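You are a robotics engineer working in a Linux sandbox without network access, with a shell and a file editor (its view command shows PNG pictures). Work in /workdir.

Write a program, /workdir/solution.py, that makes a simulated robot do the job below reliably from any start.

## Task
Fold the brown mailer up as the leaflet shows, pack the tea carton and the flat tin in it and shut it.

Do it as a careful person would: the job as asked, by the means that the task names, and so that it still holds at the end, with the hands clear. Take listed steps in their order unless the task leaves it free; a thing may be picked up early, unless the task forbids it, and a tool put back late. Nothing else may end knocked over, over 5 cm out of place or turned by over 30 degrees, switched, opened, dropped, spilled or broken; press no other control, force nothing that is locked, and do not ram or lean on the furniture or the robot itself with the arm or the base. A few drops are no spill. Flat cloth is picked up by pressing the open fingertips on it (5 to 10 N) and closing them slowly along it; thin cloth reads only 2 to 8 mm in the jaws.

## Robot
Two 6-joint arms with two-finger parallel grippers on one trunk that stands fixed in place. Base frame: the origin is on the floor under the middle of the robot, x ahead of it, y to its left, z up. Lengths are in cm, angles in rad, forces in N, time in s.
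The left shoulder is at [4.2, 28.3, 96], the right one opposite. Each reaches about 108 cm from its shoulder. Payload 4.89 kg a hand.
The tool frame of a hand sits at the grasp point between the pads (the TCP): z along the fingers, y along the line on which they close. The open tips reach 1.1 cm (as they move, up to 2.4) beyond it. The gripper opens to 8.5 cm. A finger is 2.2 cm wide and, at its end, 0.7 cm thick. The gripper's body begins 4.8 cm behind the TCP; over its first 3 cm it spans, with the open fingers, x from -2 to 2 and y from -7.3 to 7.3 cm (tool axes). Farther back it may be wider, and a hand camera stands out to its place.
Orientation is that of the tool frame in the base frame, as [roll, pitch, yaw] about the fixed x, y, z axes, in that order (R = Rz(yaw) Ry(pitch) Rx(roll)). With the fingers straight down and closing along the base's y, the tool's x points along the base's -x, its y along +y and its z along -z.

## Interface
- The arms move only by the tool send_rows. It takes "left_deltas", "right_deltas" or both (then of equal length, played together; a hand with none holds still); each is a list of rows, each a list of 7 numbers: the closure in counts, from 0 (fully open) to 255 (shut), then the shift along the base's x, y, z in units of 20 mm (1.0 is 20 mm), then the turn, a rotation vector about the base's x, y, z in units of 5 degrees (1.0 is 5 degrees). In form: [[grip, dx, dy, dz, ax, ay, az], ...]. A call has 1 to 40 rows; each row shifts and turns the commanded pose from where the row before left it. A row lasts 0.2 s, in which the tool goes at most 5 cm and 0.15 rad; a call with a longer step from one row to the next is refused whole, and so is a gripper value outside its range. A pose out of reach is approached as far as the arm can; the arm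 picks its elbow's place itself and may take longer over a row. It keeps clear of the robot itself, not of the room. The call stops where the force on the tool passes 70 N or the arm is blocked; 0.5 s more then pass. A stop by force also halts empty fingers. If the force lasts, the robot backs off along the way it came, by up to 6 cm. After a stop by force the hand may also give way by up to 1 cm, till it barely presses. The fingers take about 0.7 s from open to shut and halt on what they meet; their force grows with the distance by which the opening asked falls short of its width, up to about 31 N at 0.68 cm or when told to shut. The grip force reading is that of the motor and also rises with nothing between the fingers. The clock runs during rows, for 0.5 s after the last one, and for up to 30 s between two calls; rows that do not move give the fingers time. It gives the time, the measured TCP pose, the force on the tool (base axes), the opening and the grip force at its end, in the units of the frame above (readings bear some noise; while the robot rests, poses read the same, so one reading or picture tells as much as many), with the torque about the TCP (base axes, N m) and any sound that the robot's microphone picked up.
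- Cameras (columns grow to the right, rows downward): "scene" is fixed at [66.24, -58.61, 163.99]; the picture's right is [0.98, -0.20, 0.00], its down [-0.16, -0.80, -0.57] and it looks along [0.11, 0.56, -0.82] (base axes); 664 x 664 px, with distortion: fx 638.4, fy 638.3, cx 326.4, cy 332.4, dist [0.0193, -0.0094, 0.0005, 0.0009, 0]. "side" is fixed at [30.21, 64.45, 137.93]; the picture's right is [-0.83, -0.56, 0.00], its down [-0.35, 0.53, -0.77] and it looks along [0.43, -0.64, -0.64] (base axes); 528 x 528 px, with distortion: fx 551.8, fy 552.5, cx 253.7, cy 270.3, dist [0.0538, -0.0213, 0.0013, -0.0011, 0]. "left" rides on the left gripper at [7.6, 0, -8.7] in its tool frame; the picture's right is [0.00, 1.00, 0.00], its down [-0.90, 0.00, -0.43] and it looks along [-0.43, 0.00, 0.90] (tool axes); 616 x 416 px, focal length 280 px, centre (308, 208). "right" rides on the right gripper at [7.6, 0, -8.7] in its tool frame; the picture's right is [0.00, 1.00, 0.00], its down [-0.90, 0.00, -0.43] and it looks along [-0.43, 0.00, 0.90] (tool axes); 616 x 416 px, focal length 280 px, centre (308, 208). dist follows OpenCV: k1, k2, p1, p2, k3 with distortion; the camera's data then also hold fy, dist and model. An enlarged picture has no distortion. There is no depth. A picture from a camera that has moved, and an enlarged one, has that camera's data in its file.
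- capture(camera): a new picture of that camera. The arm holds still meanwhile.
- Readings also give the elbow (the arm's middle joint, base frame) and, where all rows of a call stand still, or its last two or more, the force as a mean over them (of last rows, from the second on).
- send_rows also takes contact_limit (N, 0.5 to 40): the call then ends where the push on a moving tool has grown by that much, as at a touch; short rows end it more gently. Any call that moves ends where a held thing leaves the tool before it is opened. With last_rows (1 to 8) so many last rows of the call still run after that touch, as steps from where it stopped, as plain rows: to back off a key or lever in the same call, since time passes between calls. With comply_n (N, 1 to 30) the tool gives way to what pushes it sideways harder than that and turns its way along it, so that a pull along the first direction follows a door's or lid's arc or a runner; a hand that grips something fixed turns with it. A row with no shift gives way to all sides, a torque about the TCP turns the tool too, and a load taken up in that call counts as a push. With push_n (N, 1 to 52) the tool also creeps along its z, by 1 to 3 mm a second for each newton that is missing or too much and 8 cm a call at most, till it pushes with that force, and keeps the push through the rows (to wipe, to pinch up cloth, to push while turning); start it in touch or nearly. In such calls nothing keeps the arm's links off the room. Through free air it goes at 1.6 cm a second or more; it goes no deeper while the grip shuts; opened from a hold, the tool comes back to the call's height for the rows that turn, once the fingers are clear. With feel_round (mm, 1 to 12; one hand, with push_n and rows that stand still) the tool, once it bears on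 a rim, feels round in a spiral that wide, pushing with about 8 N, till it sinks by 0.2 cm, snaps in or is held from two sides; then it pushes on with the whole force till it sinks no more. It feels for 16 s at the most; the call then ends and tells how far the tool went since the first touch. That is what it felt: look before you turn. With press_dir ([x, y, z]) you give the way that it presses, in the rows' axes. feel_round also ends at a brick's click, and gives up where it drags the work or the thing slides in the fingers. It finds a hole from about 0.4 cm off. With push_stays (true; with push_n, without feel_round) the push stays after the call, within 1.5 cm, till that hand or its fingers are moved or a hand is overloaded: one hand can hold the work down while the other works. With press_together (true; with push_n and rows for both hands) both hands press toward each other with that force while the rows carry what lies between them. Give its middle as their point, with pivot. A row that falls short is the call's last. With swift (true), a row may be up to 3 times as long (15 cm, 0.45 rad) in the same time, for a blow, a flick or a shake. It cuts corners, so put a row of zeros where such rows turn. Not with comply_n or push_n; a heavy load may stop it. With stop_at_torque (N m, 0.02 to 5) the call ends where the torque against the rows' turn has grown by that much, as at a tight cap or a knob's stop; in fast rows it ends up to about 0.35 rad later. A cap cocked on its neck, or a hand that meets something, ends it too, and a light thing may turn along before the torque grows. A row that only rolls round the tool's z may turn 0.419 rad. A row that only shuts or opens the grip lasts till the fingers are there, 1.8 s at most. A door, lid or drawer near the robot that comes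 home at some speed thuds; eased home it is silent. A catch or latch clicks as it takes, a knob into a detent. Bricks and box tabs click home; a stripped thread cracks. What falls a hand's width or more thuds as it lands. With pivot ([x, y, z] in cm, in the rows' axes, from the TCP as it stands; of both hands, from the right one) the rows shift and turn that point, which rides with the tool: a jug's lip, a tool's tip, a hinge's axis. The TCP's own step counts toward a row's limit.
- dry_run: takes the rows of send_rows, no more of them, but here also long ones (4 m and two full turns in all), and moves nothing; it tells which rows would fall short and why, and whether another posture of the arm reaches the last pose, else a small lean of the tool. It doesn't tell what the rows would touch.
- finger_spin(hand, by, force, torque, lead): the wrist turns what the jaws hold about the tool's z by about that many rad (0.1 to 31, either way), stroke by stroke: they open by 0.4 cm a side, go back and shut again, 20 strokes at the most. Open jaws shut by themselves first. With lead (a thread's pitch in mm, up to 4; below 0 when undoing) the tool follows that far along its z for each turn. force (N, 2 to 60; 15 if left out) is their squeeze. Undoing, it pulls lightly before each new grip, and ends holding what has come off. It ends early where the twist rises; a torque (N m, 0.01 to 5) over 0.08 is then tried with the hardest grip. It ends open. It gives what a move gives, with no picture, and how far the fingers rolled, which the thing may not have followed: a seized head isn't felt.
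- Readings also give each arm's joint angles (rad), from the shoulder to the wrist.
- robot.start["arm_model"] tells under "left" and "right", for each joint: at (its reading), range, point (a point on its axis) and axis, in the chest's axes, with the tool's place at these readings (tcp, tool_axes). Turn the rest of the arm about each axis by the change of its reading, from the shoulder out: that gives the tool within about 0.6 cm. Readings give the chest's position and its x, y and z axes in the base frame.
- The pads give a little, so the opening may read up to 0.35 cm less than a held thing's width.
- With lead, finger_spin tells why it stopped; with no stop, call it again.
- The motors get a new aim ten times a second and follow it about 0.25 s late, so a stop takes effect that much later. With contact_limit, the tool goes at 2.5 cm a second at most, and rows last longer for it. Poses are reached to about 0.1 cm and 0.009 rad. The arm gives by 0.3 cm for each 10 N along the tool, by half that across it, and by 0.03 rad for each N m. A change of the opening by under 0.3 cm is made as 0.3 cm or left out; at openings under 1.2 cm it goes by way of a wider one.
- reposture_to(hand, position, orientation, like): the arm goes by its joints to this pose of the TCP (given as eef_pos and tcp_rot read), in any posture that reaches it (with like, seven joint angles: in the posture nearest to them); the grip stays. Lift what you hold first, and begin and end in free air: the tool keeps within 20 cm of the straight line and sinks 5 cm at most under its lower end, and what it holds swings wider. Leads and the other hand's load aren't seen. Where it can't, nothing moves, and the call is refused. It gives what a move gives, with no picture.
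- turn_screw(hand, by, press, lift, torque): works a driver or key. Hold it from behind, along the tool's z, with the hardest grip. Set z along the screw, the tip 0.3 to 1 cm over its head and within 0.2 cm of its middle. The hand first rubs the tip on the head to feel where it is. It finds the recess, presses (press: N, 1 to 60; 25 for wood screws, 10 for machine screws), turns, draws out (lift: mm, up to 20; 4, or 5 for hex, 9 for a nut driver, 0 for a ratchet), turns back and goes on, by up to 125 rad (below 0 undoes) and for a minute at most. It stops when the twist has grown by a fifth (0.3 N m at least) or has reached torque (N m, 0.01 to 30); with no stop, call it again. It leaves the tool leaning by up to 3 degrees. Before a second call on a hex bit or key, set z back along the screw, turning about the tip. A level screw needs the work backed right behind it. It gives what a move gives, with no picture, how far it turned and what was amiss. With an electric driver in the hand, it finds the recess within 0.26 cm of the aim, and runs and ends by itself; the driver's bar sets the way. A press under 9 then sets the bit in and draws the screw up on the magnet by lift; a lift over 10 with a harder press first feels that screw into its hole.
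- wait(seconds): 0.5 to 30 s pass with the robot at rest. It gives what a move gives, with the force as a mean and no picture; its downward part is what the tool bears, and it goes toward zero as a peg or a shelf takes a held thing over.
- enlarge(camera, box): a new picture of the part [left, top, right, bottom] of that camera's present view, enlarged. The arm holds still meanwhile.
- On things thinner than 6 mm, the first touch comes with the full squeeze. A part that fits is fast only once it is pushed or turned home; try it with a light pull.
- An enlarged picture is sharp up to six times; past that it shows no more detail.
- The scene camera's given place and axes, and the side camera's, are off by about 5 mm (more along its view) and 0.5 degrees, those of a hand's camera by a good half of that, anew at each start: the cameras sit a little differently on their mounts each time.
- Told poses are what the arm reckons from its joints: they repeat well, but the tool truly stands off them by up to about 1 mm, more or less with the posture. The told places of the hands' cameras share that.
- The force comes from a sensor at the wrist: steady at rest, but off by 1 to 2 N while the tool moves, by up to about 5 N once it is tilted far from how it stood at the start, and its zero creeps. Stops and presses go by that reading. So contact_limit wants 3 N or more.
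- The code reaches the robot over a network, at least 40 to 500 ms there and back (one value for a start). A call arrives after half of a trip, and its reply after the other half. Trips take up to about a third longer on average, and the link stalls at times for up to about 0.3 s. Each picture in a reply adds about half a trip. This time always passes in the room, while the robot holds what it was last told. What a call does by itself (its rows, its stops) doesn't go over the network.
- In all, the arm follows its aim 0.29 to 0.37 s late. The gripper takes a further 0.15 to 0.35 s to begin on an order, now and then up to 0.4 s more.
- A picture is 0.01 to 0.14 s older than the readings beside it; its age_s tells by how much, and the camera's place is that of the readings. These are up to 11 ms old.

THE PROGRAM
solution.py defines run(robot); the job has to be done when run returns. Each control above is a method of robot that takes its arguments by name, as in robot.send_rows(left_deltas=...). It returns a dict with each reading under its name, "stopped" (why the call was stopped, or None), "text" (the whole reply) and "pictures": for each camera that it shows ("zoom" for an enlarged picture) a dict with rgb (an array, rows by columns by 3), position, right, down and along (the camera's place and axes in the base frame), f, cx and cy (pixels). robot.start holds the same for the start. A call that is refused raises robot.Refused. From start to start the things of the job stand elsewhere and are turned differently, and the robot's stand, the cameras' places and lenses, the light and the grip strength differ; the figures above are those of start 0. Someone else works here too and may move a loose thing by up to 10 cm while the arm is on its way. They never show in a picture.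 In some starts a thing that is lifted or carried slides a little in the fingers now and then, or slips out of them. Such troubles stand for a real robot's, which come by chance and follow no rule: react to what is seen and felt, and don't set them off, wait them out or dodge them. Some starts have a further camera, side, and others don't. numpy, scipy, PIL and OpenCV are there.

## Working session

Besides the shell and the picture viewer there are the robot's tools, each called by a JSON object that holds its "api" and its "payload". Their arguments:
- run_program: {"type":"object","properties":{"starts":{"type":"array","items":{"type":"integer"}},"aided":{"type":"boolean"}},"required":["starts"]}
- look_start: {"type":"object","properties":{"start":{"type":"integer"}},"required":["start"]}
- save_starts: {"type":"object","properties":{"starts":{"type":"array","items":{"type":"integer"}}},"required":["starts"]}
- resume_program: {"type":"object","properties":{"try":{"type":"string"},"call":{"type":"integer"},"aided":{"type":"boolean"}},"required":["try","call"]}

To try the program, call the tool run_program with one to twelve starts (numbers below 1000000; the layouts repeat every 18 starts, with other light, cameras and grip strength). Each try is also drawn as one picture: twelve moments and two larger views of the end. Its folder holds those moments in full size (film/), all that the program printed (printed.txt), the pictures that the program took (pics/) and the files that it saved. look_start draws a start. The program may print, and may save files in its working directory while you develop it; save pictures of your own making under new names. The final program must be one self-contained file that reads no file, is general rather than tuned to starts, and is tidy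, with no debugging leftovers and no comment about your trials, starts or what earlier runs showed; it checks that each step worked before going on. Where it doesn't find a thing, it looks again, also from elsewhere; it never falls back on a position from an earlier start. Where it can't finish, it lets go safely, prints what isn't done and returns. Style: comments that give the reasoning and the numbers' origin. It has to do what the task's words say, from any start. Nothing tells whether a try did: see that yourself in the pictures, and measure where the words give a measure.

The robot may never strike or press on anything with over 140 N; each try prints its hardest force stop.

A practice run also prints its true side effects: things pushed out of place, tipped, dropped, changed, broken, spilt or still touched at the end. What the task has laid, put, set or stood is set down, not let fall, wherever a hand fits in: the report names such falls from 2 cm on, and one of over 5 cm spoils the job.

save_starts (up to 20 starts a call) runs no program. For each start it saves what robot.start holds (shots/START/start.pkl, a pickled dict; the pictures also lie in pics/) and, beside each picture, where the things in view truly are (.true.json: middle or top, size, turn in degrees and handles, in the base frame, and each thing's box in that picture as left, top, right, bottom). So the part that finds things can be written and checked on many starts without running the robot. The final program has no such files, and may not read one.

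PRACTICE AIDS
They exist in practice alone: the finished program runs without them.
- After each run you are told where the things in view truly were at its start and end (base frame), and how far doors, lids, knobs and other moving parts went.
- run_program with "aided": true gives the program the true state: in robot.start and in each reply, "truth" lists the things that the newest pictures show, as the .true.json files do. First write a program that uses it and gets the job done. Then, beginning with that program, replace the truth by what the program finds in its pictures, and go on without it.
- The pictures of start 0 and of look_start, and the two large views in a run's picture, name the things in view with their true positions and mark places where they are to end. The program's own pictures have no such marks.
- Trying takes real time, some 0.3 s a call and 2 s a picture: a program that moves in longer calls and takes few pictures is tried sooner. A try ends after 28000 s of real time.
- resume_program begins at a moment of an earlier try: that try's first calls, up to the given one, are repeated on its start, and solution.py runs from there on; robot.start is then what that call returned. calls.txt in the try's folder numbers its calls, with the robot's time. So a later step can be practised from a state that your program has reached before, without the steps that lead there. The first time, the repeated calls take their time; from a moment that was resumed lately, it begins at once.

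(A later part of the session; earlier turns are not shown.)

View /workdir/dev/out/end048.png

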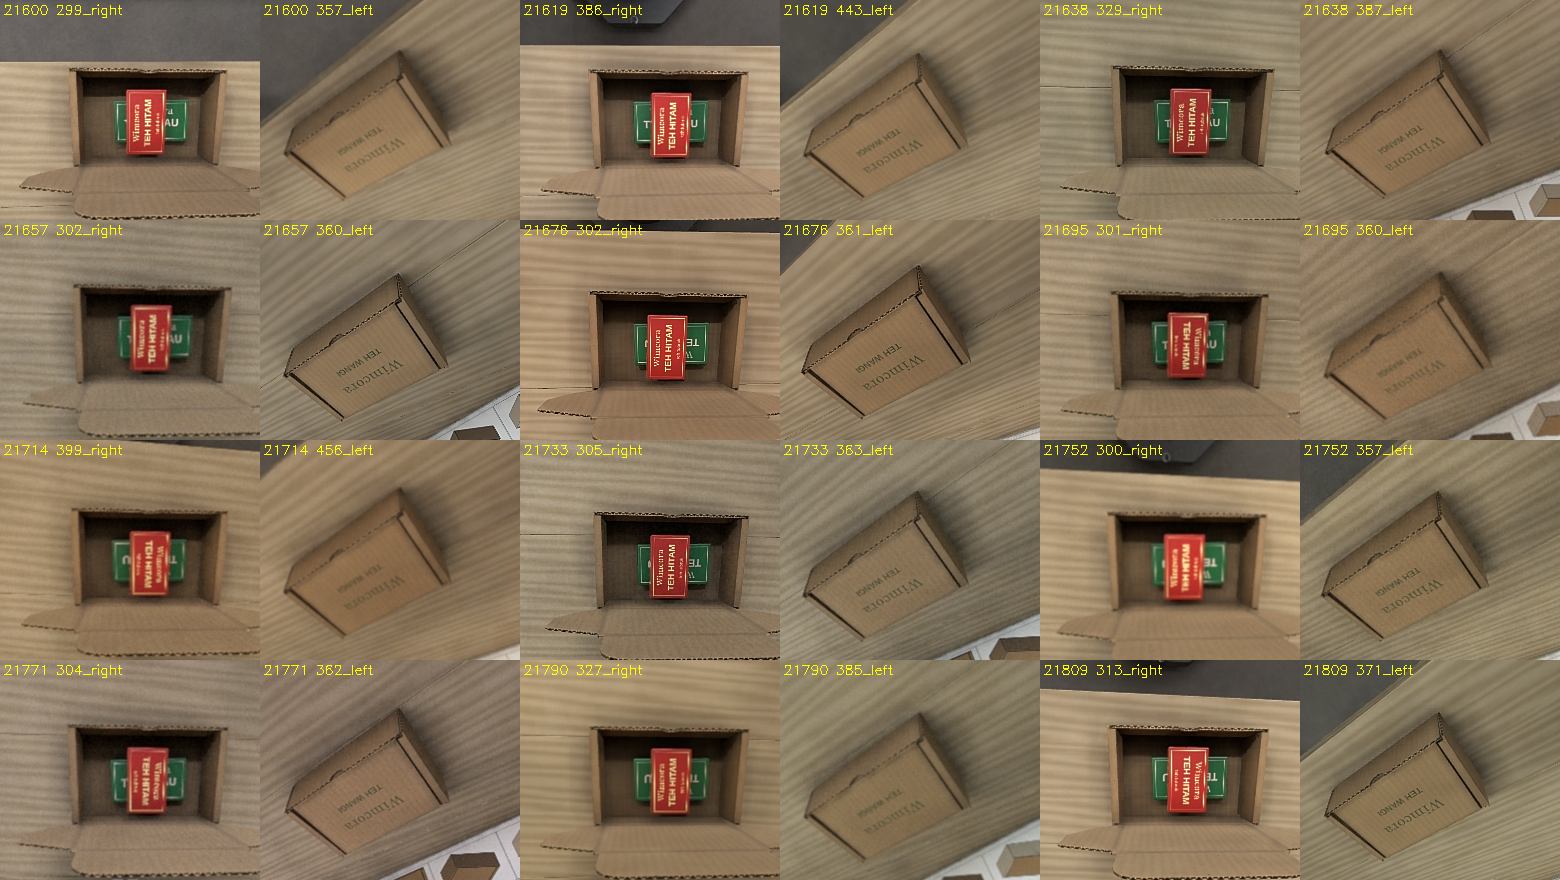

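```bash
cd /workdir; sed -n 500,622p src/p4_job.py; grep -nE "open\(|pickle|truth|mark\(|TODO|debug" solution.py
```

```text
            if end > 0:                           # leant far out, to pass under the lid's wing
                R = tool(back=ramp(angle, [20, 100], [6, -10]), out=50)
            else:                                 # nearly upright at first, to keep off the shoulder
                R = tool(back=ramp(angle, [0, 60], [-5, 0]), out=ramp(angle, [-30, 15, 100], [5, 22, 35]))
            return touching(crease + along * 3.6 - normal * SKIN, R, normal)

        start = np.clip(angle - 30, -85, -50)
        self.move([pose(start).moved(d) for d in ((2, 9, 12), (2 * end, 4, 3), (1.8 * end, 0, 0.3))], speed=4)
        self.move([pose(start)] + [pose(a) for a in steps(start, 152, 10)], speed=1.1)
        self.mark('ear')
        self.arms.wait(3)
        self.move([pose(a) for a in steps(152, 65, 10)] + [pose(65).moved(0, 3, 2), pose(65).moved(0, 10, 10)])
        self.mark('set')

    def right_wall(self, end, angle):
        """Folding its ears in pushes a wall out by some degrees; this pushes it back."""
        def pose(angle):
            along, normal = swing(-end * U, angle)
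            point = np.array([end * HALF_DEPTH, 8.2, SKIN]) + along * 3.5 - normal * SKIN
            return touching(point, tool(back=12 * end, out=50 if end > 0 else 20), -end * U)

        way = [pose(60).moved(0, 10, 10), pose(60).moved(0, 6, 2), pose(60)]
        self.move(way + [pose(82)])
        self.move(pose(ramp(angle, [78, 84], [98, 94])), speed=0.4, rest=2)
        self.move([pose(78)] + way[::-1])
        self.mark('right')

    def fold_ears(self):
        self.hold(pin_side)
        for end, name in ((1, 'back'), (-1, 'front')):
            if self.state[self.near(f'{name} ear')] < 72:
                self.fold_ear(end, self.state[self.near(f'{name} ear')])
            if self.state[f'{self.holder} {name} ear'] > 45:
                self.right_wall(end, self.state[f'{name} wall'])

    def turn_ears_in(self):
        for wall in ((86, ANY), (89, 82)):
            self.achieve(self.fold_ears, {'front wall': wall, 'back wall': wall,
                                          self.near('front ear'): (86, 72), self.near('back ear'): (86, 72)})
            self.side *= -1

    def crease_side(self):
        """Creases the inner wall up from the outer one, so that a finger gets under it."""
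        above = tip_at((0, 27, 16), tool(90))
        self.move(above, speed=4.5)
        for good, place in self.eyes.find_goods(self.eyes.take(self.worker)).items():
            outline = cv2.convexHull(self.local(block(good, place))[:, :2].astype(np.float32))
            if cv2.pointPolygonTest(outline, (0, 23.9), True) > -2:       # where the finger goes down
                self.push_off(good, 4)
                self.move(above, speed=4.5)
        self.hold(pin_outer_wall)
        self.pry((0, HALF_WIDTH + WALL + 0.13, 0), -V, 6.5,
                 lambda p, a: tip_at(p, tool(90, out=ramp(a, [3, 15], [0, 33])), 0, -PAD_HALF_WIDTH), 70)
        self.hold(pin_floor)
        self.move(tip_at((0, 27, 12), tool(90, out=28)), speed=4.5)

    def roll_side(self):
        """Raises the outer wall and rolls the inner wall over the ears until its tabs lock.

        The inner finger leads the inner wall; the outer one comes to back the outer wall. Angles of
        the wall top and the inner wall count from the outer wall.
        """
        crease = np.array([-0.5, HALF_WIDTH, SKIN])
        outer0, top0, inner0 = np.array([self.state[self.near(part)] for part in SIDE_PARTS])
        inner0 += top0

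        def spot(outer, top, inner, radius):      # on the inner wall
            along, normal = swing(-V, outer + inner)
            bend = crease + swing(-V, outer)[0] * WALL + swing(-V, outer + top)[0] * WALL_TOP
            return bend + along * radius - normal * SKIN

        def backing(outer, height, out, w):
            along, normal = swing(-V, outer)
            return tip_at(crease + along * height - normal * SKIN, tool(out=out), w, 0, w / 2)

        def lift(outer):                          # it takes some 28 degrees of spring to raise it
            inner, w = inner0 + ramp(outer, [0, 15, 80], [10, 27, 34]), ramp(outer, [25, 55], [0, 5.5])
            point = spot(outer, top0 + (inner - inner0) / 2, inner, ramp(outer, [4, 20], [5.0, 4.4]))
            return tip_at(point, tool(out=ramp(outer, [5, 30], [28, 40])), w, 0, -w / 2 - PAD_THICKNESS)

        def astride(outer, inner, radius):
            height = ramp(inner, [52, 62, 100, 130, 160], [5.9, 5.4, 4.7, 3.6, 1.45])
            along, normal = swing(-V, outer)
            span = (crease + along * height - normal * SKIN
                    - spot(outer, ramp(inner, [52, 85, 112, 132], [10, 48, 78, 97]), inner, radius))
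            return backing(outer, height, np.degrees(np.arctan2(-span[2], span[1])), np.linalg.norm(span))

        def squeeze(w, z):
            return tip_at((-0.5, HALF_WIDTH + 0.11, z), tool(), w, 0, w / 2)

        self.hold(pin_floor)
        if outer0 < 25:
            R = tool(out=28)
            under = tip_at(spot(outer0, top0, inner0, INNER_WALL) + R[:, 2] * 1.7, R, 0, 0, -1.35)
            self.move([under.moved(0, 5, 12), under.moved(0, 2, 7), under.moved(0, 1.5, 0), under])
            self.mark('under')
            self.move([lift(a) for a in steps(outer0, 75, 6)], speed=1.2)
        else:                                     # it stands part way up from a try before
            way = [backing(a, 5.2, 48, 7) for a in steps(min(outer0, 80) - 22, 78, 8)]
            self.move([way[0].moved(0, 6, 10), way[0].moved(0, 3, 3)])
            self.move(way, speed=1.2)
        self.move([astride(a, 62, 4.2) for a in (83, 87, 91)], speed=0.6)
        # Of two creases side by side the one that gave first would take the whole fold. Wiping
        # outward from them gives the outer one, which has to wrap the ears, the longer lever.
        way = [astride(91, 52, r) for r in steps(4.2, 1.2, 0.5)]
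        way += [astride(91, a, ramp(a, [52, 85, 112, 132, 160], [1.2, 1.4, 1.8, 2.5, 5])) for a in steps(52, 160, 4)]
        self.move(way, speed=0.5)
        self.mark('160')
        # With a slack hold the tray centres itself between the jaws. They rise a little as they
        # shut, since a downward pull would jam the tabs on the floor short of their slots.
        self.move(hold=pin_floor()[0][-1].moved(Z))
        widths = steps(astride(91, 160, 5).w, 1.3, 0.4)
        for w, z in zip(widths, np.linspace(1.6, 1.9, len(widths) + 1)[1:]):
            self.move(squeeze(w, z), rest=1)
        self.move(squeeze(1, 1.9).opened(0), rest=3)
        self.mark('shut')
        self.move([squeeze(1, z).opened(0) for z in (1.3, 1.3, 1.3, 1.6)], speed=0.3)
        self.move(squeeze(1, 1.6).opened(3), rest=3)
        self.move([squeeze(1, 10).opened(3), tip_at((0, 8.65, 9.5), tool())], rest=2)
        self.mark('free')
        # A press on the wall's top clicks the tabs home, and at some 20 N flattens the top.
        self.move(tip_at((0, 8.65, 6.9), tool()), speed=1)
        self.move(tip_at((0, 8.65, 5.6), tool()), speed=0.15, rest=2)
```

{"api": "run_program", "payload": {"starts": [36012,36121,36230,36339,36448,36557,54012,54121,54230,54339,54448,54557]}}

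```text
start 36012: the program ran to its end; ended at 752 s after 311 calls; force stops 1, the hardest at 70 N; side effects: none; picture: runs/049_start36012/film.png
truly, at the start (base frame, cm): brown mailer middle [34.8, 2.5, 74.1], turned -75.0 degrees; tea carton middle [39.2, 34.6, 75.0], turned -67.0 degrees; brown mailer inside top [35.2, 2.6, 74.3], turned -75.0 degrees; flat tin middle [36.4, -29.6, 74.9], turned -66.0 degrees; brown mailer right inner wall middle [39.7, -16.1, 74.1], turned to 0.0 degrees (shut 90.0, open 0.0); brown mailer left lid wing middle [48.9, 16.8, 74.1], turned to 0.0 degrees (shut 90.0, open 0.0); brown mailer right back ear middle [45.9, -6.2, 74.1], turned to 0.0 degrees (shut 90.0, open 0.0); brown mailer right wall top middle [38.8, -12.7, 74.1], turned to 0.0 degrees (shut 90.0, open 0.0); brown mailer right lid wing middle [54.1, -3.1, 74.1], turned to 0.0 degrees (shut 90.0, open 0.0); brown mailer right outer wall middle [37.9, -9.4, 74.1], turned to -0.0 degrees (shut 90.0, open 0.0); brown mailer left back ear middle [40.2, 15.5, 74.1], turned to 0.0 degrees (shut 90.0, open 0.0); green t-shirt middle [56.7, 60.2, 77.7], its own corners (two of the hem, then the upper outer ends) [[55.7, 51.9, 74.2], [53.9, 60.9, 74.2], [66.8, 61.9, 74.1], [49.2, 54.5, 74.1]], the middle of its top edge [63.6, 69.0, 74.7], 17% lying open; mailer leaflet middle [75.4, 1.7, 87.3], turned -81.0 degrees; brown mailer tuck flap middle [59.4, 9.0, 74.1], turned to -0.0 degrees (shut 90.0, open 0.0); brown mailer left inner wall middle [29.9, 21.0, 74.1], turned to 0.0 degrees (shut 90.0, open 0.0); brown mailer lid middle [51.5, 6.9, 74.1], turned to -0.0 degrees (shut 90.0, open 0.0)
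truly, at the end (base frame, cm): brown mailer middle [43.8, 1.9, 74.1], turned -90.0 degrees; brown mailer inside top [44.2, 1.9, 74.3], turned -90.0 degrees; flat tin middle [44.2, 2.2, 77.2], turned 180.0 degrees; brown mailer left wall top middle [43.8, 10.7, 80.4], turned to 92.0 degrees (shut 90.0, open 0.0); brown mailer left outer wall middle [43.8, 11.0, 77.3], turned to 89.6 degrees (shut 90.0, open 0.0); brown mailer left back ear middle [46.8, 10.7, 77.1], turned to 89.5 degrees (shut 90.0, open 0.0); brown mailer left lid wing middle [43.9, 9.9, 77.9], turned to 90.6 degrees (shut 90.0, open 0.0); brown mailer left inner wall middle [43.8, 10.3, 77.3], turned to 87.4 degrees (shut 90.0, open 0.0); brown mailer left front ear middle [40.7, 10.7, 77.2], turned to 89.5 degrees (shut 90.0, open 0.0); brown mailer right wall top middle [43.8, -6.8, 80.5], turned to 88.1 degrees (shut 90.0, open 0.0); brown mailer right outer wall middle [43.8, -7.2, 77.3], turned to 89.6 degrees (shut 90.0, open 0.0); brown mailer right back ear middle [46.8, -6.8, 77.1], turned to 89.5 degrees (shut 90.0, open 0.0); brown mailer right inner wall middle [43.8, -6.5, 77.4], turned to 91.2 degrees (shut 90.0, open 0.0); brown mailer right lid wing middle [43.9, -5.9, 77.9], turned to 93.1 degrees (shut 90.0, open 0.0); brown mailer right front ear middle [40.7, -6.8, 77.2], turned to 89.5 degrees (shut 90.0, open 0.0); brown mailer lid middle [43.8, 1.9, 80.2], turned to 91.4 degrees (shut 90.0, open 0.0)
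truly, parts that move: brown mailer right inner wall turns from 90 (shut) to 0 (open) degrees: 0 at the start, 0 to 109.7 on the way, 91.2 at the end; brown mailer left lid wing turns from 90 (shut) to 0 (open) degrees: 0 at the start, 0 to 156.4 on the way, 90.6 at the end; brown mailer right back ear turns from 90 (shut) to 0 (open) degrees: 0 at the start, -31.8 to 147.3 on the way, 89.5 at the end; brown mailer right wall top turns from 90 (shut) to 0 (open) degrees: 0 at the start, -0.5 to 98.9 on the way, 88.1 at the end; brown mailer right lid wing turns from 90 (shut) to 0 (open) degrees: 0 at the start, 0 to 161.5 on the way, 93.1 at the end; brown mailer right outer wall turns from 90 (shut) to 0 (open) degrees: -0 at the start, -0 to 90.5 on the way, 89.6 at the end; brown mailer left back ear turns from 90 (shut) to 0 (open) degrees: 0 at the start, -31.8 to 150.9 on the way, 89.5 at the end; brown mailer tuck flap turns from 90 (shut) to 0 (open) degrees: -0 at the start, -0 to 116.3 on the way, 88.2 at the end
The mailer is folded, packed and shut.

start 36121: the program ran to its end; ended at 779 s after 343 calls; force stops 0; side effects: none; picture: runs/049_start36121/film.png
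truly, at the start (base frame, cm): brown mailer middle [37.8, -13.1, 74.1], turned -113.0 degrees; tea carton middle [37.0, 27.4, 75.0], turned -23.0 degrees; brown mailer inside top [38.1, -13.2, 74.3], turned -113.0 degrees; flat tin middle [43.2, -38.3, 74.9], turned 48.0 degrees; brown mailer right lid wing middle [49.7, -29.3, 74.1], turned to 0.0 degrees (shut 90.0, open 0.0); brown mailer left inner wall middle [45.2, 4.6, 74.1], turned to 0.0 degrees (shut 90.0, open 0.0); brown mailer left wall top middle [43.9, 1.4, 74.1], turned to 0.0 degrees (shut 90.0, open 0.0); brown mailer right back ear middle [41.3, -26.7, 74.1], turned to 0.0 degrees (shut 90.0, open 0.0); brown mailer left outer wall middle [42.5, -1.8, 74.1], turned to -0.0 degrees (shut 90.0, open 0.0); brown mailer left back ear middle [50.0, -6.1, 74.1], turned to 0.0 degrees (shut 90.0, open 0.0); brown mailer tuck flap middle [61.2, -23.0, 74.1], turned to -0.0 degrees (shut 90.0, open 0.0); brown mailer lid middle [53.7, -19.8, 74.1], turned to -0.0 degrees (shut 90.0, open 0.0); mailer leaflet middle [80.3, -4.9, 87.3], turned -94.0 degrees; brown mailer right inner wall middle [30.3, -30.7, 74.1], turned to 0.0 degrees (shut 90.0, open 0.0); brown mailer right wall top middle [31.7, -27.6, 74.1], turned to 0.0 degrees (shut 90.0, open 0.0); brown mailer left lid wing middle [57.7, -10.3, 74.1], turned to 0.0 degrees (shut 90.0, open 0.0)
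truly, at the end (base frame, cm): brown mailer middle [46.7, -5.6, 74.1], turned -90.0 degrees; tea carton middle [47.0, -4.9, 75.3], turned 92.0 degrees; brown mailer inside top [47.1, -5.6, 74.3], turned -90.0 degrees; flat tin middle [47.3, -5.5, 77.2], turned 1.0 degrees; brown mailer right wall top middle [46.8, -14.4, 80.5], turned to 90.4 degrees (shut 90.0, open 0.0); brown mailer right outer wall middle [46.8, -14.7, 77.3], turned to 89.6 degrees (shut 90.0, open 0.0); brown mailer right back ear middle [49.8, -14.4, 77.1], turned to 89.5 degrees (shut 90.0, open 0.0); brown mailer right lid wing middle [46.9, -13.6, 77.9], turned to 90.4 degrees (shut 90.0, open 0.0); brown mailer right inner wall middle [46.8, -14.0, 77.3], turned to 89.0 degrees (shut 90.0, open 0.0); brown mailer right front ear middle [43.7, -14.4, 77.2], turned to 89.5 degrees (shut 90.0, open 0.0); green t-shirt middle [61.7, 50.3, 77.7], its own corners (two of the hem, then the upper outer ends) [[60.7, 41.9, 74.2], [58.9, 51.0, 74.2], [71.8, 51.9, 74.1], [54.2, 44.5, 74.1]], the middle of its top edge [68.6, 59.1, 74.7], 17% lying open; brown mailer lid middle [46.8, -5.6, 80.2], turned to 91.3 degrees (shut 90.0, open 0.0); brown mailer back wall middle [52.2, -5.6, 77.3], turned to 91.1 degrees (shut 90.0, open 0.0); brown mailer left wall top middle [46.7, 3.2, 80.5], turned to 88.2 degrees (shut 90.0, open 0.0); brown mailer tuck flap middle [41.4, -5.7, 77.2], turned to 88.3 degrees (shut 90.0, open 0.0); brown mailer front wall middle [41.1, -5.7, 77.3], turned to 89.2 degrees (shut 90.0, open 0.0)
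truly, parts that move: brown mailer right lid wing turns from 90 (shut) to 0 (open) degrees: 0 at the start, 0 to 159.6 on the way, 90.4 at the end; brown mailer left inner wall turns from 90 (shut) to 0 (open) degrees: 0 at the start, 0 to 107.9 on the way, 91.2 at the end; brown mailer left wall top turns from 90 (shut) to 0 (open) degrees: 0 at the start, -0.5 to 99.4 on the way, 88.2 at the end; brown mailer right back ear turns from 90 (shut) to 0 (open) degrees: 0 at the start, -38.3 to 149.7 on the way, 89.5 at the end; brown mailer left outer wall turns from 90 (shut) to 0 (open) degrees: -0 at the start, -0 to 90.4 on the way, 89.6 at the end; brown mailer left back ear turns from 90 (shut) to 0 (open) degrees: 0 at the start, -38.3 to 148.5 on the way, 89.5 at the end; brown mailer tuck flap turns from 90 (shut) to 0 (open) degrees: -0 at the start, -0 to 113.9 on the way, 88.3 at the end; brown mailer lid turns from 90 (shut) to 0 (open) degrees: -0 at the start, -4.8 to 91.3 on the way, 91.3 at the end
lay_tea: the jaws are empty
The mailer is folded, packed and shut.

start 36230: the program ran to its end; ended at 772 s after 311 calls; force stops 0; side effects: none; picture: runs/049_start36230/film.png
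truly, at the start (base frame, cm): brown mailer middle [60.4, -0.8, 74.1], turned -125.0 degrees; tea carton middle [62.3, 36.8, 75.0], turned -163.0 degrees; brown mailer inside top [60.8, -1.0, 74.3], turned -125.0 degrees; flat tin middle [63.2, -33.3, 74.9], turned 107.0 degrees; brown mailer left front ear middle [59.9, 13.3, 74.1], turned to -0.0 degrees (shut 90.0, open 0.0); brown mailer left inner wall middle [71.5, 14.9, 74.1], turned to 0.0 degrees (shut 90.0, open 0.0); brown mailer left wall top middle [69.5, 12.1, 74.1], turned to 0.0 degrees (shut 90.0, open 0.0); brown mailer right lid wing middle [68.7, -19.1, 74.1], turned to 0.0 degrees (shut 90.0, open 0.0); brown mailer left outer wall middle [67.5, 9.3, 74.1], turned to -0.0 degrees (shut 90.0, open 0.0); brown mailer right back ear middle [61.0, -14.8, 74.1], turned to 0.0 degrees (shut 90.0, open 0.0); brown mailer lid middle [74.5, -10.7, 74.1], turned to -0.0 degrees (shut 90.0, open 0.0); brown mailer tuck flap middle [81.2, -15.4, 74.1], turned to -0.0 degrees (shut 90.0, open 0.0); brown mailer front wall middle [53.3, 4.2, 74.1], turned to 0.0 degrees (shut 90.0, open 0.0); brown mailer right wall top middle [51.4, -13.6, 74.1], turned to 0.0 degrees (shut 90.0, open 0.0); brown mailer right inner wall middle [49.4, -16.4, 74.1], turned to 0.0 degrees (shut 90.0, open 0.0); brown mailer right outer wall middle [53.4, -10.8, 74.1], turned to -0.0 degrees (shut 90.0, open 0.0)
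truly, at the end (base frame, cm): brown mailer middle [54.6, -0.3, 74.1], turned -90.0 degrees; tea carton middle [55.3, 0.9, 75.3], turned 92.0 degrees; brown mailer inside top [55.0, -0.3, 74.3], turned -90.0 degrees; flat tin middle [55.0, -0.4, 77.2], turned 1.0 degrees; brown mailer right wall top middle [54.6, -9.1, 80.4], turned to 92.4 degrees (shut 90.0, open 0.0); brown mailer left wall top middle [54.6, 8.4, 80.5], turned to 87.9 degrees (shut 90.0, open 0.0); brown mailer right outer wall middle [54.6, -9.4, 77.3], turned to 89.6 degrees (shut 90.0, open 0.0); brown mailer right back ear middle [57.7, -9.1, 77.1], turned to 89.5 degrees (shut 90.0, open 0.0); brown mailer right lid wing middle [54.8, -8.2, 77.9], turned to 91.6 degrees (shut 90.0, open 0.0); brown mailer right inner wall middle [54.6, -8.7, 77.3], turned to 87.0 degrees (shut 90.0, open 0.0); brown mailer left outer wall middle [54.6, 8.8, 77.3], turned to 89.6 degrees (shut 90.0, open 0.0); brown mailer left back ear middle [57.7, 8.4, 77.1], turned to 89.5 degrees (shut 90.0, open 0.0); brown mailer right front ear middle [51.5, -9.1, 77.2], turned to 89.5 degrees (shut 90.0, open 0.0); brown mailer left inner wall middle [54.6, 8.0, 77.4], turned to 91.4 degrees (shut 90.0, open 0.0); brown mailer left lid wing middle [54.8, 7.5, 77.9], turned to 92.0 degrees (shut 90.0, open 0.0); brown mailer left front ear middle [51.5, 8.4, 77.2], turned to 89.5 degrees (shut 90.0, open 0.0)
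truly, parts that move: brown mailer left front ear turns from 90 (shut) to 0 (open) degrees: -0 at the start, -31.5 to 146.1 on the way, 89.5 at the end; brown mailer left inner wall turns from 90 (shut) to 0 (open) degrees: 0 at the start, 0 to 109.2 on the way, 91.4 at the end; brown mailer left wall top turns from 90 (shut) to 0 (open) degrees: 0 at the start, -0.4 to 99.1 on the way, 87.9 at the end; brown mailer right lid wing turns from 90 (shut) to 0 (open) degrees: 0 at the start, 0 to 160.7 on the way, 91.6 at the end; brown mailer left outer wall turns from 90 (shut) to 0 (open) degrees: -0 at the start, -0 to 90.2 on the way, 89.6 at the end; brown mailer right back ear turns from 90 (shut) to 0 (open) degrees: 0 at the start, -44 to 150.1 on the way, 89.5 at the end; brown mailer lid turns from 90 (shut) to 0 (open) degrees: -0 at the start, -5.4 to 91.4 on the way, 91.4 at the end; brown mailer tuck flap turns from 90 (shut) to 0 (open) degrees: -0 at the start, -0 to 115.3 on the way, 88.2 at the end
The mailer is folded, packed and shut.

start 36339: the program ran to its end; ended at 725 s after 324 calls; force stops 0; side effects: none; picture: runs/049_start36339/film.png
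truly, at the start (base frame, cm): brown mailer middle [60.3, -3.0, 74.1], turned -99.0 degrees; tea carton middle [66.2, 34.7, 75.0], turned -158.0 degrees; brown mailer inside top [60.7, -3.1, 74.3], turned -99.0 degrees; flat tin middle [62.1, -36.2, 74.9], turned 176.0 degrees; brown mailer right inner wall middle [57.2, -21.9, 74.1], turned to 0.0 degrees (shut 90.0, open 0.0); brown mailer right wall top middle [57.8, -18.6, 74.1], turned to 0.0 degrees (shut 90.0, open 0.0); brown mailer right outer wall middle [58.3, -15.1, 74.1], turned to -0.0 degrees (shut 90.0, open 0.0); brown mailer right back ear middle [66.9, -15.4, 74.1], turned to 0.0 degrees (shut 90.0, open 0.0); brown mailer left front ear middle [53.6, 9.4, 74.1], turned to -0.0 degrees (shut 90.0, open 0.0); brown mailer left inner wall middle [63.3, 15.9, 74.1], turned to 0.0 degrees (shut 90.0, open 0.0); brown mailer left wall top middle [62.8, 12.5, 74.1], turned to 0.0 degrees (shut 90.0, open 0.0); brown mailer right lid wing middle [75.7, -15.9, 74.1], turned to 0.0 degrees (shut 90.0, open 0.0); brown mailer right front ear middle [50.0, -12.7, 74.1], turned to -0.0 degrees (shut 90.0, open 0.0); brown mailer left outer wall middle [62.2, 9.1, 74.1], turned to -0.0 degrees (shut 90.0, open 0.0); brown mailer front wall middle [51.7, -1.6, 74.1], turned to 0.0 degrees (shut 90.0, open 0.0); brown mailer left back ear middle [70.5, 6.7, 74.1], turned to 0.0 degrees (shut 90.0, open 0.0)
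truly, at the end (base frame, cm): brown mailer middle [60.8, -0.4, 74.1], turned -93.0 degrees; tea carton middle [60.9, 0.3, 75.3], turned 89.0 degrees; brown mailer inside top [61.2, -0.4, 74.3], turned -93.0 degrees; flat tin middle [61.6, -0.3, 77.2], turned 177.0 degrees; brown mailer right wall top middle [60.3, -9.1, 80.5], turned to 87.9 degrees (shut 90.0, open 0.0); brown mailer left wall top middle [61.2, 8.4, 80.5], turned to 88.4 degrees (shut 90.0, open 0.0); brown mailer right outer wall middle [60.3, -9.5, 77.3], turned to 89.6 degrees (shut 90.0, open 0.0); brown mailer right back ear middle [63.4, -9.3, 77.1], turned to 89.5 degrees (shut 90.0, open 0.0); brown mailer right inner wall middle [60.3, -8.8, 77.4], turned to 91.5 degrees (shut 90.0, open 0.0); brown mailer right lid wing middle [60.5, -8.2, 77.9], turned to 92.5 degrees (shut 90.0, open 0.0); brown mailer right front ear middle [57.2, -9.0, 77.2], turned to 89.5 degrees (shut 90.0, open 0.0); brown mailer left outer wall middle [61.2, 8.7, 77.3], turned to 89.6 degrees (shut 90.0, open 0.0); brown mailer left front ear middle [58.1, 8.5, 77.2], turned to 89.5 degrees (shut 90.0, open 0.0); brown mailer left lid wing middle [61.3, 7.6, 77.9], turned to 89.5 degrees (shut 90.0, open 0.0); brown mailer left inner wall middle [61.2, 8.0, 77.4], turned to 91.0 degrees (shut 90.0, open 0.0); brown mailer left back ear middle [64.2, 8.2, 77.1], turned to 89.5 degrees (shut 90.0, open 0.0)
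truly, parts that move: brown mailer right inner wall turns from 90 (shut) to 0 (open) degrees: 0 at the start, 0 to 107.8 on the way, 91.5 at the end; brown mailer right wall top turns from 90 (shut) to 0 (open) degrees: 0 at the start, -0.4 to 99.3 on the way, 87.9 at the end; brown mailer right outer wall turns from 90 (shut) to 0 (open) degrees: -0 at the start, -0 to 90.4 on the way, 89.6 at the end; brown mailer right back ear turns from 90 (shut) to 0 (open) degrees: 0 at the start, -30.3 to 146.9 on the way, 89.5 at the end; brown mailer left front ear turns from 90 (shut) to 0 (open) degrees: -0 at the start, -32.3 to 145.7 on the way, 89.5 at the end; brown mailer left inner wall turns from 90 (shut) to 0 (open) degrees: 0 at the start, 0 to 110 on the way, 91 at the end; brown mailer left wall top turns from 90 (shut) to 0 (open) degrees: 0 at the start, -0.4 to 98.8 on the way, 88.4 at the end; brown mailer right lid wing turns from 90 (shut) to 0 (open) degrees: 0 at the start, 0 to 159.5 on the way, 92.5 at the end
The mailer is folded, packed and shut.

start 36448: the program ran to its end; ended at 691 s after 317 calls; force stops 0; side effects: none; picture: runs/049_start36448/film.png
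truly, at the start (base frame, cm): brown mailer middle [35.0, -14.7, 74.1], turned -117.0 degrees; tea carton middle [36.0, 18.4, 75.0], turned -174.0 degrees; brown mailer inside top [35.4, -14.9, 74.3], turned -117.0 degrees; flat tin middle [36.7, -38.4, 74.9], turned -74.0 degrees; mailer leaflet middle [75.2, -10.9, 87.3], turned -91.0 degrees; brown mailer left back ear middle [47.7, -8.5, 74.1], turned to 0.0 degrees (shut 90.0, open 0.0); brown mailer left inner wall middle [43.6, 2.4, 74.1], turned to 0.0 degrees (shut 90.0, open 0.0); brown mailer left lid wing middle [55.1, -13.3, 74.1], turned to 0.0 degrees (shut 90.0, open 0.0); brown mailer left wall top middle [42.1, -0.6, 74.1], turned to 0.0 degrees (shut 90.0, open 0.0); brown mailer left outer wall middle [40.5, -3.8, 74.1], turned to -0.0 degrees (shut 90.0, open 0.0); brown mailer back wall middle [42.8, -18.6, 74.1], turned to -0.0 degrees (shut 90.0, open 0.0); brown mailer lid middle [50.4, -22.5, 74.1], turned to -0.0 degrees (shut 90.0, open 0.0); brown mailer left front ear middle [32.4, -0.8, 74.1], turned to -0.0 degrees (shut 90.0, open 0.0); brown mailer right lid wing middle [45.8, -31.6, 74.1], turned to 0.0 degrees (shut 90.0, open 0.0); brown mailer tuck flap middle [57.7, -26.1, 74.1], turned to -0.0 degrees (shut 90.0, open 0.0); brown mailer right back ear middle [37.6, -28.5, 74.1], turned to 0.0 degrees (shut 90.0, open 0.0)
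truly, at the end (base frame, cm): brown mailer middle [44.6, -9.2, 74.1], turned -88.0 degrees; tea carton middle [44.8, -8.3, 75.3], turned 93.0 degrees; brown mailer inside top [45.0, -9.2, 74.3], turned -88.0 degrees; flat tin middle [45.1, -8.9, 77.2], turned -178.0 degrees; brown mailer right wall top middle [44.9, -18.0, 80.4], turned to 92.5 degrees (shut 90.0, open 0.0); brown mailer right outer wall middle [44.9, -18.3, 77.3], turned to 89.6 degrees (shut 90.0, open 0.0); brown mailer right back ear middle [47.9, -17.9, 77.1], turned to 89.5 degrees (shut 90.0, open 0.0); brown mailer right lid wing middle [45.0, -17.1, 77.9], turned to 90.6 degrees (shut 90.0, open 0.0); brown mailer right inner wall middle [44.9, -17.6, 77.3], turned to 86.8 degrees (shut 90.0, open 0.0); brown mailer right front ear middle [41.7, -18.0, 77.2], turned to 89.5 degrees (shut 90.0, open 0.0); green t-shirt middle [56.7, 45.3, 77.7], its own corners (two of the hem, then the upper outer ends) [[55.7, 36.9, 74.2], [53.9, 46.0, 74.2], [66.8, 46.9, 74.1], [49.2, 39.5, 74.1]], the middle of its top edge [63.6, 54.1, 74.7], 17% lying open; brown mailer lid middle [44.7, -9.2, 80.2], turned to 91.5 degrees (shut 90.0, open 0.0); brown mailer back wall middle [50.1, -9.0, 77.3], turned to 91.0 degrees (shut 90.0, open 0.0); brown mailer tuck flap middle [39.3, -9.3, 77.2], turned to 88.1 degrees (shut 90.0, open 0.0); brown mailer front wall middle [39.0, -9.4, 77.3], turned to 89.4 degrees (shut 90.0, open 0.0); brown mailer left wall top middle [44.4, -0.4, 80.4], turned to 90.7 degrees (shut 90.0, open 0.0)
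truly, parts that move: brown mailer left back ear turns from 90 (shut) to 0 (open) degrees: 0 at the start, -29.6 to 149.3 on the way, 89.5 at the end; brown mailer left inner wall turns from 90 (shut) to 0 (open) degrees: 0 at the start, 0 to 109 on the way, 88.7 at the end; brown mailer left lid wing turns from 90 (shut) to 0 (open) degrees: 0 at the start, 0 to 154.1 on the way, 89 at the end; brown mailer left wall top turns from 90 (shut) to 0 (open) degrees: 0 at the start, -0.5 to 99 on the way, 90.7 at the end; brown mailer left outer wall turns from 90 (shut) to 0 (open) degrees: -0 at the start, -0.1 to 90.2 on the way, 89.6 at the end; brown mailer back wall turns from 90 (shut) to 0 (open) degrees: -0 at the start, -0 to 148.6 on the way, 91 at the end; brown mailer lid turns from 90 (shut) to 0 (open) degrees: -0 at the start, -4.8 to 91.5 on the way, 91.5 at the end; brown mailer left front ear turns from 90 (shut) to 0 (open) degrees: -0 at the start, -36.8 to 147.3 on the way, 89.5 at the end
The mailer is folded, packed and shut.

start 36557: the program ran to its end; ended at 774 s after 310 calls; force stops 0; side effects: none; picture: runs/049_start36557/film.png
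truly, at the start (base frame, cm): brown mailer middle [39.4, -8.7, 74.1], turned -94.0 degrees; tea carton middle [40.4, 21.2, 75.0], turned -5.0 degrees; brown mailer inside top [39.8, -8.7, 74.3], turned -94.0 degrees; flat tin middle [42.9, -38.5, 74.9], turned -167.0 degrees; brown mailer right lid wing middle [56.0, -20.0, 74.1], turned to 0.0 degrees (shut 90.0, open 0.0); brown mailer left inner wall middle [40.7, 10.4, 74.1], turned to 0.0 degrees (shut 90.0, open 0.0); brown mailer left back ear middle [48.7, 1.9, 74.1], turned to 0.0 degrees (shut 90.0, open 0.0); brown mailer left lid wing middle [57.3, 0.5, 74.1], turned to 0.0 degrees (shut 90.0, open 0.0); brown mailer left wall top middle [40.4, 7.0, 74.1], turned to 0.0 degrees (shut 90.0, open 0.0); brown mailer right back ear middle [47.3, -20.4, 74.1], turned to 0.0 degrees (shut 90.0, open 0.0); brown mailer left outer wall middle [40.2, 3.5, 74.1], turned to -0.0 degrees (shut 90.0, open 0.0); brown mailer right inner wall middle [38.2, -27.8, 74.1], turned to 0.0 degrees (shut 90.0, open 0.0); brown mailer right wall top middle [38.4, -24.4, 74.1], turned to 0.0 degrees (shut 90.0, open 0.0); brown mailer right outer wall middle [38.7, -20.9, 74.1], turned to -0.0 degrees (shut 90.0, open 0.0); mailer leaflet middle [80.5, -4.4, 87.3], turned -82.0 degrees; brown mailer tuck flap middle [64.8, -10.3, 74.1], turned to -0.0 degrees (shut 90.0, open 0.0)
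truly, at the end (base frame, cm): brown mailer middle [48.9, -9.5, 74.1], turned -91.0 degrees; tea carton middle [49.3, -8.4, 75.3], turned -89.0 degrees; brown mailer inside top [49.3, -9.5, 74.3], turned -91.0 degrees; flat tin middle [49.5, -9.4, 77.2], turned 179.0 degrees; brown mailer right wall top middle [48.8, -18.3, 80.5], turned to 89.4 degrees (shut 90.0, open 0.0); brown mailer right back ear middle [51.8, -18.3, 77.1], turned to 89.5 degrees (shut 90.0, open 0.0); brown mailer right outer wall middle [48.8, -18.6, 77.3], turned to 89.6 degrees (shut 90.0, open 0.0); brown mailer right lid wing middle [48.9, -17.5, 77.9], turned to 89.1 degrees (shut 90.0, open 0.0); brown mailer right inner wall middle [48.8, -17.9, 77.4], turned to 90.0 degrees (shut 90.0, open 0.0); brown mailer right front ear middle [45.6, -18.2, 77.2], turned to 89.5 degrees (shut 90.0, open 0.0); brown mailer lid middle [48.9, -9.5, 80.2], turned to 91.3 degrees (shut 90.0, open 0.0); green t-shirt middle [61.7, 50.2, 77.7], its own corners (two of the hem, then the upper outer ends) [[60.7, 41.9, 74.2], [58.9, 50.9, 74.2], [71.8, 51.9, 74.1], [54.2, 44.5, 74.1]], the middle of its top edge [68.6, 59.0, 74.7], 17% lying open; brown mailer back wall middle [54.4, -9.6, 77.3], turned to 91.2 degrees (shut 90.0, open 0.0); brown mailer tuck flap middle [43.6, -9.4, 77.2], turned to 88.3 degrees (shut 90.0, open 0.0); brown mailer front wall middle [43.3, -9.4, 77.3], turned to 89.2 degrees (shut 90.0, open 0.0); brown mailer left wall top middle [49.0, -0.7, 80.5], turned to 87.5 degrees (shut 90.0, open 0.0)
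truly, parts that move: brown mailer right lid wing turns from 90 (shut) to 0 (open) degrees: 0 at the start, 0 to 156.6 on the way, 89.1 at the end; brown mailer left inner wall turns from 90 (shut) to 0 (open) degrees: 0 at the start, 0 to 108.1 on the way, 91.8 at the end; brown mailer left back ear turns from 90 (shut) to 0 (open) degrees: 0 at the start, -30.6 to 153 on the way, 89.5 at the end; brown mailer left lid wing turns from 90 (shut) to 0 (open) degrees: 0 at the start, 0 to 157.6 on the way, 91.4 at the end; brown mailer left wall top turns from 90 (shut) to 0 (open) degrees: 0 at the start, -0.5 to 99.5 on the way, 87.5 at the end; brown mailer right back ear turns from 90 (shut) to 0 (open) degrees: 0 at the start, -30.6 to 147.8 on the way, 89.5 at the end; brown mailer left outer wall turns from 90 (shut) to 0 (open) degrees: -0 at the start, -0 to 90.4 on the way, 89.6 at the end; brown mailer right inner wall turns from 90 (shut) to 0 (open) degrees: 0 at the start, 0 to 106.8 on the way, 90 at the end
The mailer is folded, packed and shut.

start 54012: the program ran to its end; ended at 686 s after 311 calls; force stops 0; side effects: none; picture: runs/049_start54012/film.png
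truly, at the start (base frame, cm): brown mailer middle [34.8, 2.5, 74.1], turned -75.0 degrees; tea carton middle [39.2, 34.6, 75.0], turned -67.0 degrees; brown mailer inside top [35.2, 2.6, 74.3], turned -75.0 degrees; flat tin middle [36.4, -29.6, 74.9], turned -66.0 degrees; mailer leaflet middle [75.4, 1.7, 87.3], turned -81.0 degrees; green t-shirt middle [56.7, 60.2, 77.7], its own corners (two of the hem, then the upper outer ends) [[55.7, 51.9, 74.2], [53.9, 60.9, 74.2], [66.8, 61.9, 74.1], [49.2, 54.5, 74.1]], the middle of its top edge [63.6, 69.0, 74.7], 17% lying open; brown mailer left lid wing middle [48.9, 16.8, 74.1], turned to 0.0 degrees (shut 90.0, open 0.0); brown mailer right lid wing middle [54.1, -3.1, 74.1], turned to 0.0 degrees (shut 90.0, open 0.0); brown mailer tuck flap middle [59.4, 9.0, 74.1], turned to -0.0 degrees (shut 90.0, open 0.0); brown mailer right back ear middle [45.9, -6.2, 74.1], turned to 0.0 degrees (shut 90.0, open 0.0); brown mailer left back ear middle [40.2, 15.5, 74.1], turned to 0.0 degrees (shut 90.0, open 0.0); brown mailer right inner wall middle [39.7, -16.1, 74.1], turned to 0.0 degrees (shut 90.0, open 0.0); brown mailer lid middle [51.5, 6.9, 74.1], turned to -0.0 degrees (shut 90.0, open 0.0); brown mailer right wall top middle [38.8, -12.7, 74.1], turned to 0.0 degrees (shut 90.0, open 0.0); brown mailer right outer wall middle [37.9, -9.4, 74.1], turned to -0.0 degrees (shut 90.0, open 0.0); brown mailer left inner wall middle [29.9, 21.0, 74.1], turned to 0.0 degrees (shut 90.0, open 0.0)
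truly, at the end (base frame, cm): brown mailer middle [44.9, 2.2, 74.1], turned -88.0 degrees; tea carton middle [44.6, 2.8, 75.3], turned -85.0 degrees; brown mailer inside top [45.3, 2.2, 74.3], turned -88.0 degrees; flat tin middle [45.7, 2.7, 77.2], turned -178.0 degrees; brown mailer left wall top middle [44.5, 10.9, 80.5], turned to 88.5 degrees (shut 90.0, open 0.0); brown mailer left back ear middle [47.6, 11.1, 77.1], turned to 89.5 degrees (shut 90.0, open 0.0); brown mailer left outer wall middle [44.5, 11.3, 77.3], turned to 89.6 degrees (shut 90.0, open 0.0); brown mailer left lid wing middle [44.7, 10.1, 77.9], turned to 90.6 degrees (shut 90.0, open 0.0); brown mailer left inner wall middle [44.5, 10.6, 77.4], turned to 90.8 degrees (shut 90.0, open 0.0); brown mailer left front ear middle [41.4, 10.8, 77.2], turned to 89.5 degrees (shut 90.0, open 0.0); brown mailer right wall top middle [45.2, -6.6, 80.4], turned to 90.6 degrees (shut 90.0, open 0.0); brown mailer right outer wall middle [45.2, -6.9, 77.3], turned to 89.6 degrees (shut 90.0, open 0.0); brown mailer right back ear middle [48.3, -6.5, 77.1], turned to 89.5 degrees (shut 90.0, open 0.0); brown mailer right inner wall middle [45.2, -6.2, 77.3], turned to 88.8 degrees (shut 90.0, open 0.0); brown mailer right lid wing middle [45.3, -5.7, 77.9], turned to 90.3 degrees (shut 90.0, open 0.0); brown mailer right front ear middle [42.1, -6.7, 77.2], turned to 89.5 degrees (shut 90.0, open 0.0)
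truly, parts that move: brown mailer left lid wing turns from 90 (shut) to 0 (open) degrees: 0 at the start, 0 to 155.8 on the way, 90.6 at the end; brown mailer right lid wing turns from 90 (shut) to 0 (open) degrees: 0 at the start, 0 to 159.8 on the way, 90.3 at the end; brown mailer tuck flap turns from 90 (shut) to 0 (open) degrees: -0 at the start, -0 to 111.6 on the way, 88.3 at the end; brown mailer right back ear turns from 90 (shut) to 0 (open) degrees: 0 at the start, -34.3 to 155.5 on the way, 89.5 at the end; brown mailer left back ear turns from 90 (shut) to 0 (open) degrees: 0 at the start, -34.3 to 147.9 on the way, 89.5 at the end; brown mailer right inner wall turns from 90 (shut) to 0 (open) degrees: 0 at the start, 0 to 109.5 on the way, 88.8 at the end; brown mailer lid turns from 90 (shut) to 0 (open) degrees: -0 at the start, -2 to 91.3 on the way, 91.3 at the end; brown mailer right wall top turns from 90 (shut) to 0 (open) degrees: 0 at the start, -0.5 to 98.9 on the way, 90.6 at the end
The mailer is folded, packed and shut.

start 54121: the program ran to its end; ended at 804 s after 385 calls; force stops 0; side effects: none; picture: runs/049_start54121/film.png
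truly, at the start (base frame, cm): brown mailer middle [37.8, -13.1, 74.1], turned -113.0 degrees; tea carton middle [37.0, 27.4, 75.0], turned -23.0 degrees; brown mailer inside top [38.1, -13.2, 74.3], turned -113.0 degrees; flat tin middle [43.2, -38.3, 74.9], turned 48.0 degrees; mailer leaflet middle [80.3, -4.9, 87.3], turned -94.0 degrees; brown mailer left lid wing middle [57.7, -10.3, 74.1], turned to 0.0 degrees (shut 90.0, open 0.0); brown mailer left inner wall middle [45.2, 4.6, 74.1], turned to 0.0 degrees (shut 90.0, open 0.0); brown mailer left back ear middle [50.0, -6.1, 74.1], turned to 0.0 degrees (shut 90.0, open 0.0); brown mailer left wall top middle [43.9, 1.4, 74.1], turned to 0.0 degrees (shut 90.0, open 0.0); brown mailer right lid wing middle [49.7, -29.3, 74.1], turned to 0.0 degrees (shut 90.0, open 0.0); brown mailer left outer wall middle [42.5, -1.8, 74.1], turned to -0.0 degrees (shut 90.0, open 0.0); brown mailer tuck flap middle [61.2, -23.0, 74.1], turned to -0.0 degrees (shut 90.0, open 0.0); brown mailer lid middle [53.7, -19.8, 74.1], turned to -0.0 degrees (shut 90.0, open 0.0); brown mailer right back ear middle [41.3, -26.7, 74.1], turned to 0.0 degrees (shut 90.0, open 0.0); brown mailer back wall middle [45.8, -16.5, 74.1], turned to -0.0 degrees (shut 90.0, open 0.0); brown mailer left front ear middle [34.2, 0.6, 74.1], turned to -0.0 degrees (shut 90.0, open 0.0)
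truly, at the end (base frame, cm): brown mailer middle [47.7, -5.1, 74.1], turned -90.0 degrees; tea carton middle [48.0, -3.9, 75.3], turned 91.0 degrees; brown mailer inside top [48.1, -5.1, 74.3], turned -90.0 degrees; flat tin middle [48.3, -4.4, 77.2], turned 0.0 degrees; brown mailer right wall top middle [47.7, -13.8, 80.5], turned to 90.1 degrees (shut 90.0, open 0.0); brown mailer right outer wall middle [47.7, -14.2, 77.3], turned to 89.6 degrees (shut 90.0, open 0.0); brown mailer right back ear middle [50.7, -13.8, 77.1], turned to 89.5 degrees (shut 90.0, open 0.0); brown mailer right lid wing middle [47.8, -13.0, 77.9], turned to 89.8 degrees (shut 90.0, open 0.0); brown mailer right inner wall middle [47.7, -13.4, 77.4], turned to 89.3 degrees (shut 90.0, open 0.0); brown mailer right front ear middle [44.6, -13.8, 77.2], turned to 89.5 degrees (shut 90.0, open 0.0); green t-shirt middle [61.7, 50.3, 77.7], its own corners (two of the hem, then the upper outer ends) [[60.7, 41.9, 74.2], [58.9, 51.0, 74.2], [71.8, 51.9, 74.1], [54.2, 44.5, 74.1]], the middle of its top edge [68.6, 59.1, 74.7], 17% lying open; brown mailer lid middle [47.7, -5.1, 80.2], turned to 91.4 degrees (shut 90.0, open 0.0); brown mailer left wall top middle [47.7, 3.7, 80.5], turned to 89.4 degrees (shut 90.0, open 0.0); brown mailer back wall middle [53.2, -5.1, 77.3], turned to 91.0 degrees (shut 90.0, open 0.0); brown mailer left outer wall middle [47.7, 4.0, 77.3], turned to 89.6 degrees (shut 90.0, open 0.0); brown mailer left back ear middle [50.7, 3.7, 77.1], turned to 89.5 degrees (shut 90.0, open 0.0)
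truly, parts that move: brown mailer left lid wing turns from 90 (shut) to 0 (open) degrees: 0 at the start, 0 to 159.3 on the way, 91.8 at the end; brown mailer left inner wall turns from 90 (shut) to 0 (open) degrees: 0 at the start, 0 to 110.2 on the way, 89.9 at the end; brown mailer left back ear turns from 90 (shut) to 0 (open) degrees: 0 at the start, -36.3 to 148.5 on the way, 89.5 at the end; brown mailer left wall top turns from 90 (shut) to 0 (open) degrees: 0 at the start, -0.5 to 98.3 on the way, 89.4 at the end; brown mailer right lid wing turns from 90 (shut) to 0 (open) degrees: 0 at the start, 0 to 159.1 on the way, 89.8 at the end; brown mailer left outer wall turns from 90 (shut) to 0 (open) degrees: -0 at the start, -0 to 90.4 on the way, 89.6 at the end; brown mailer tuck flap turns from 90 (shut) to 0 (open) degrees: -0 at the start, -0 to 107.6 on the way, 88.2 at the end; brown mailer lid turns from 90 (shut) to 0 (open) degrees: -0 at the start, -4 to 91.4 on the way, 91.4 at the end
lay_tin: the jaws are empty
lay_tin: the jaws are empty
The mailer is folded, packed and shut.

start 54230: the program ran to its end; ended at 796 s after 341 calls; force stops 0; side effects: none; picture: runs/049_start54230/film.png
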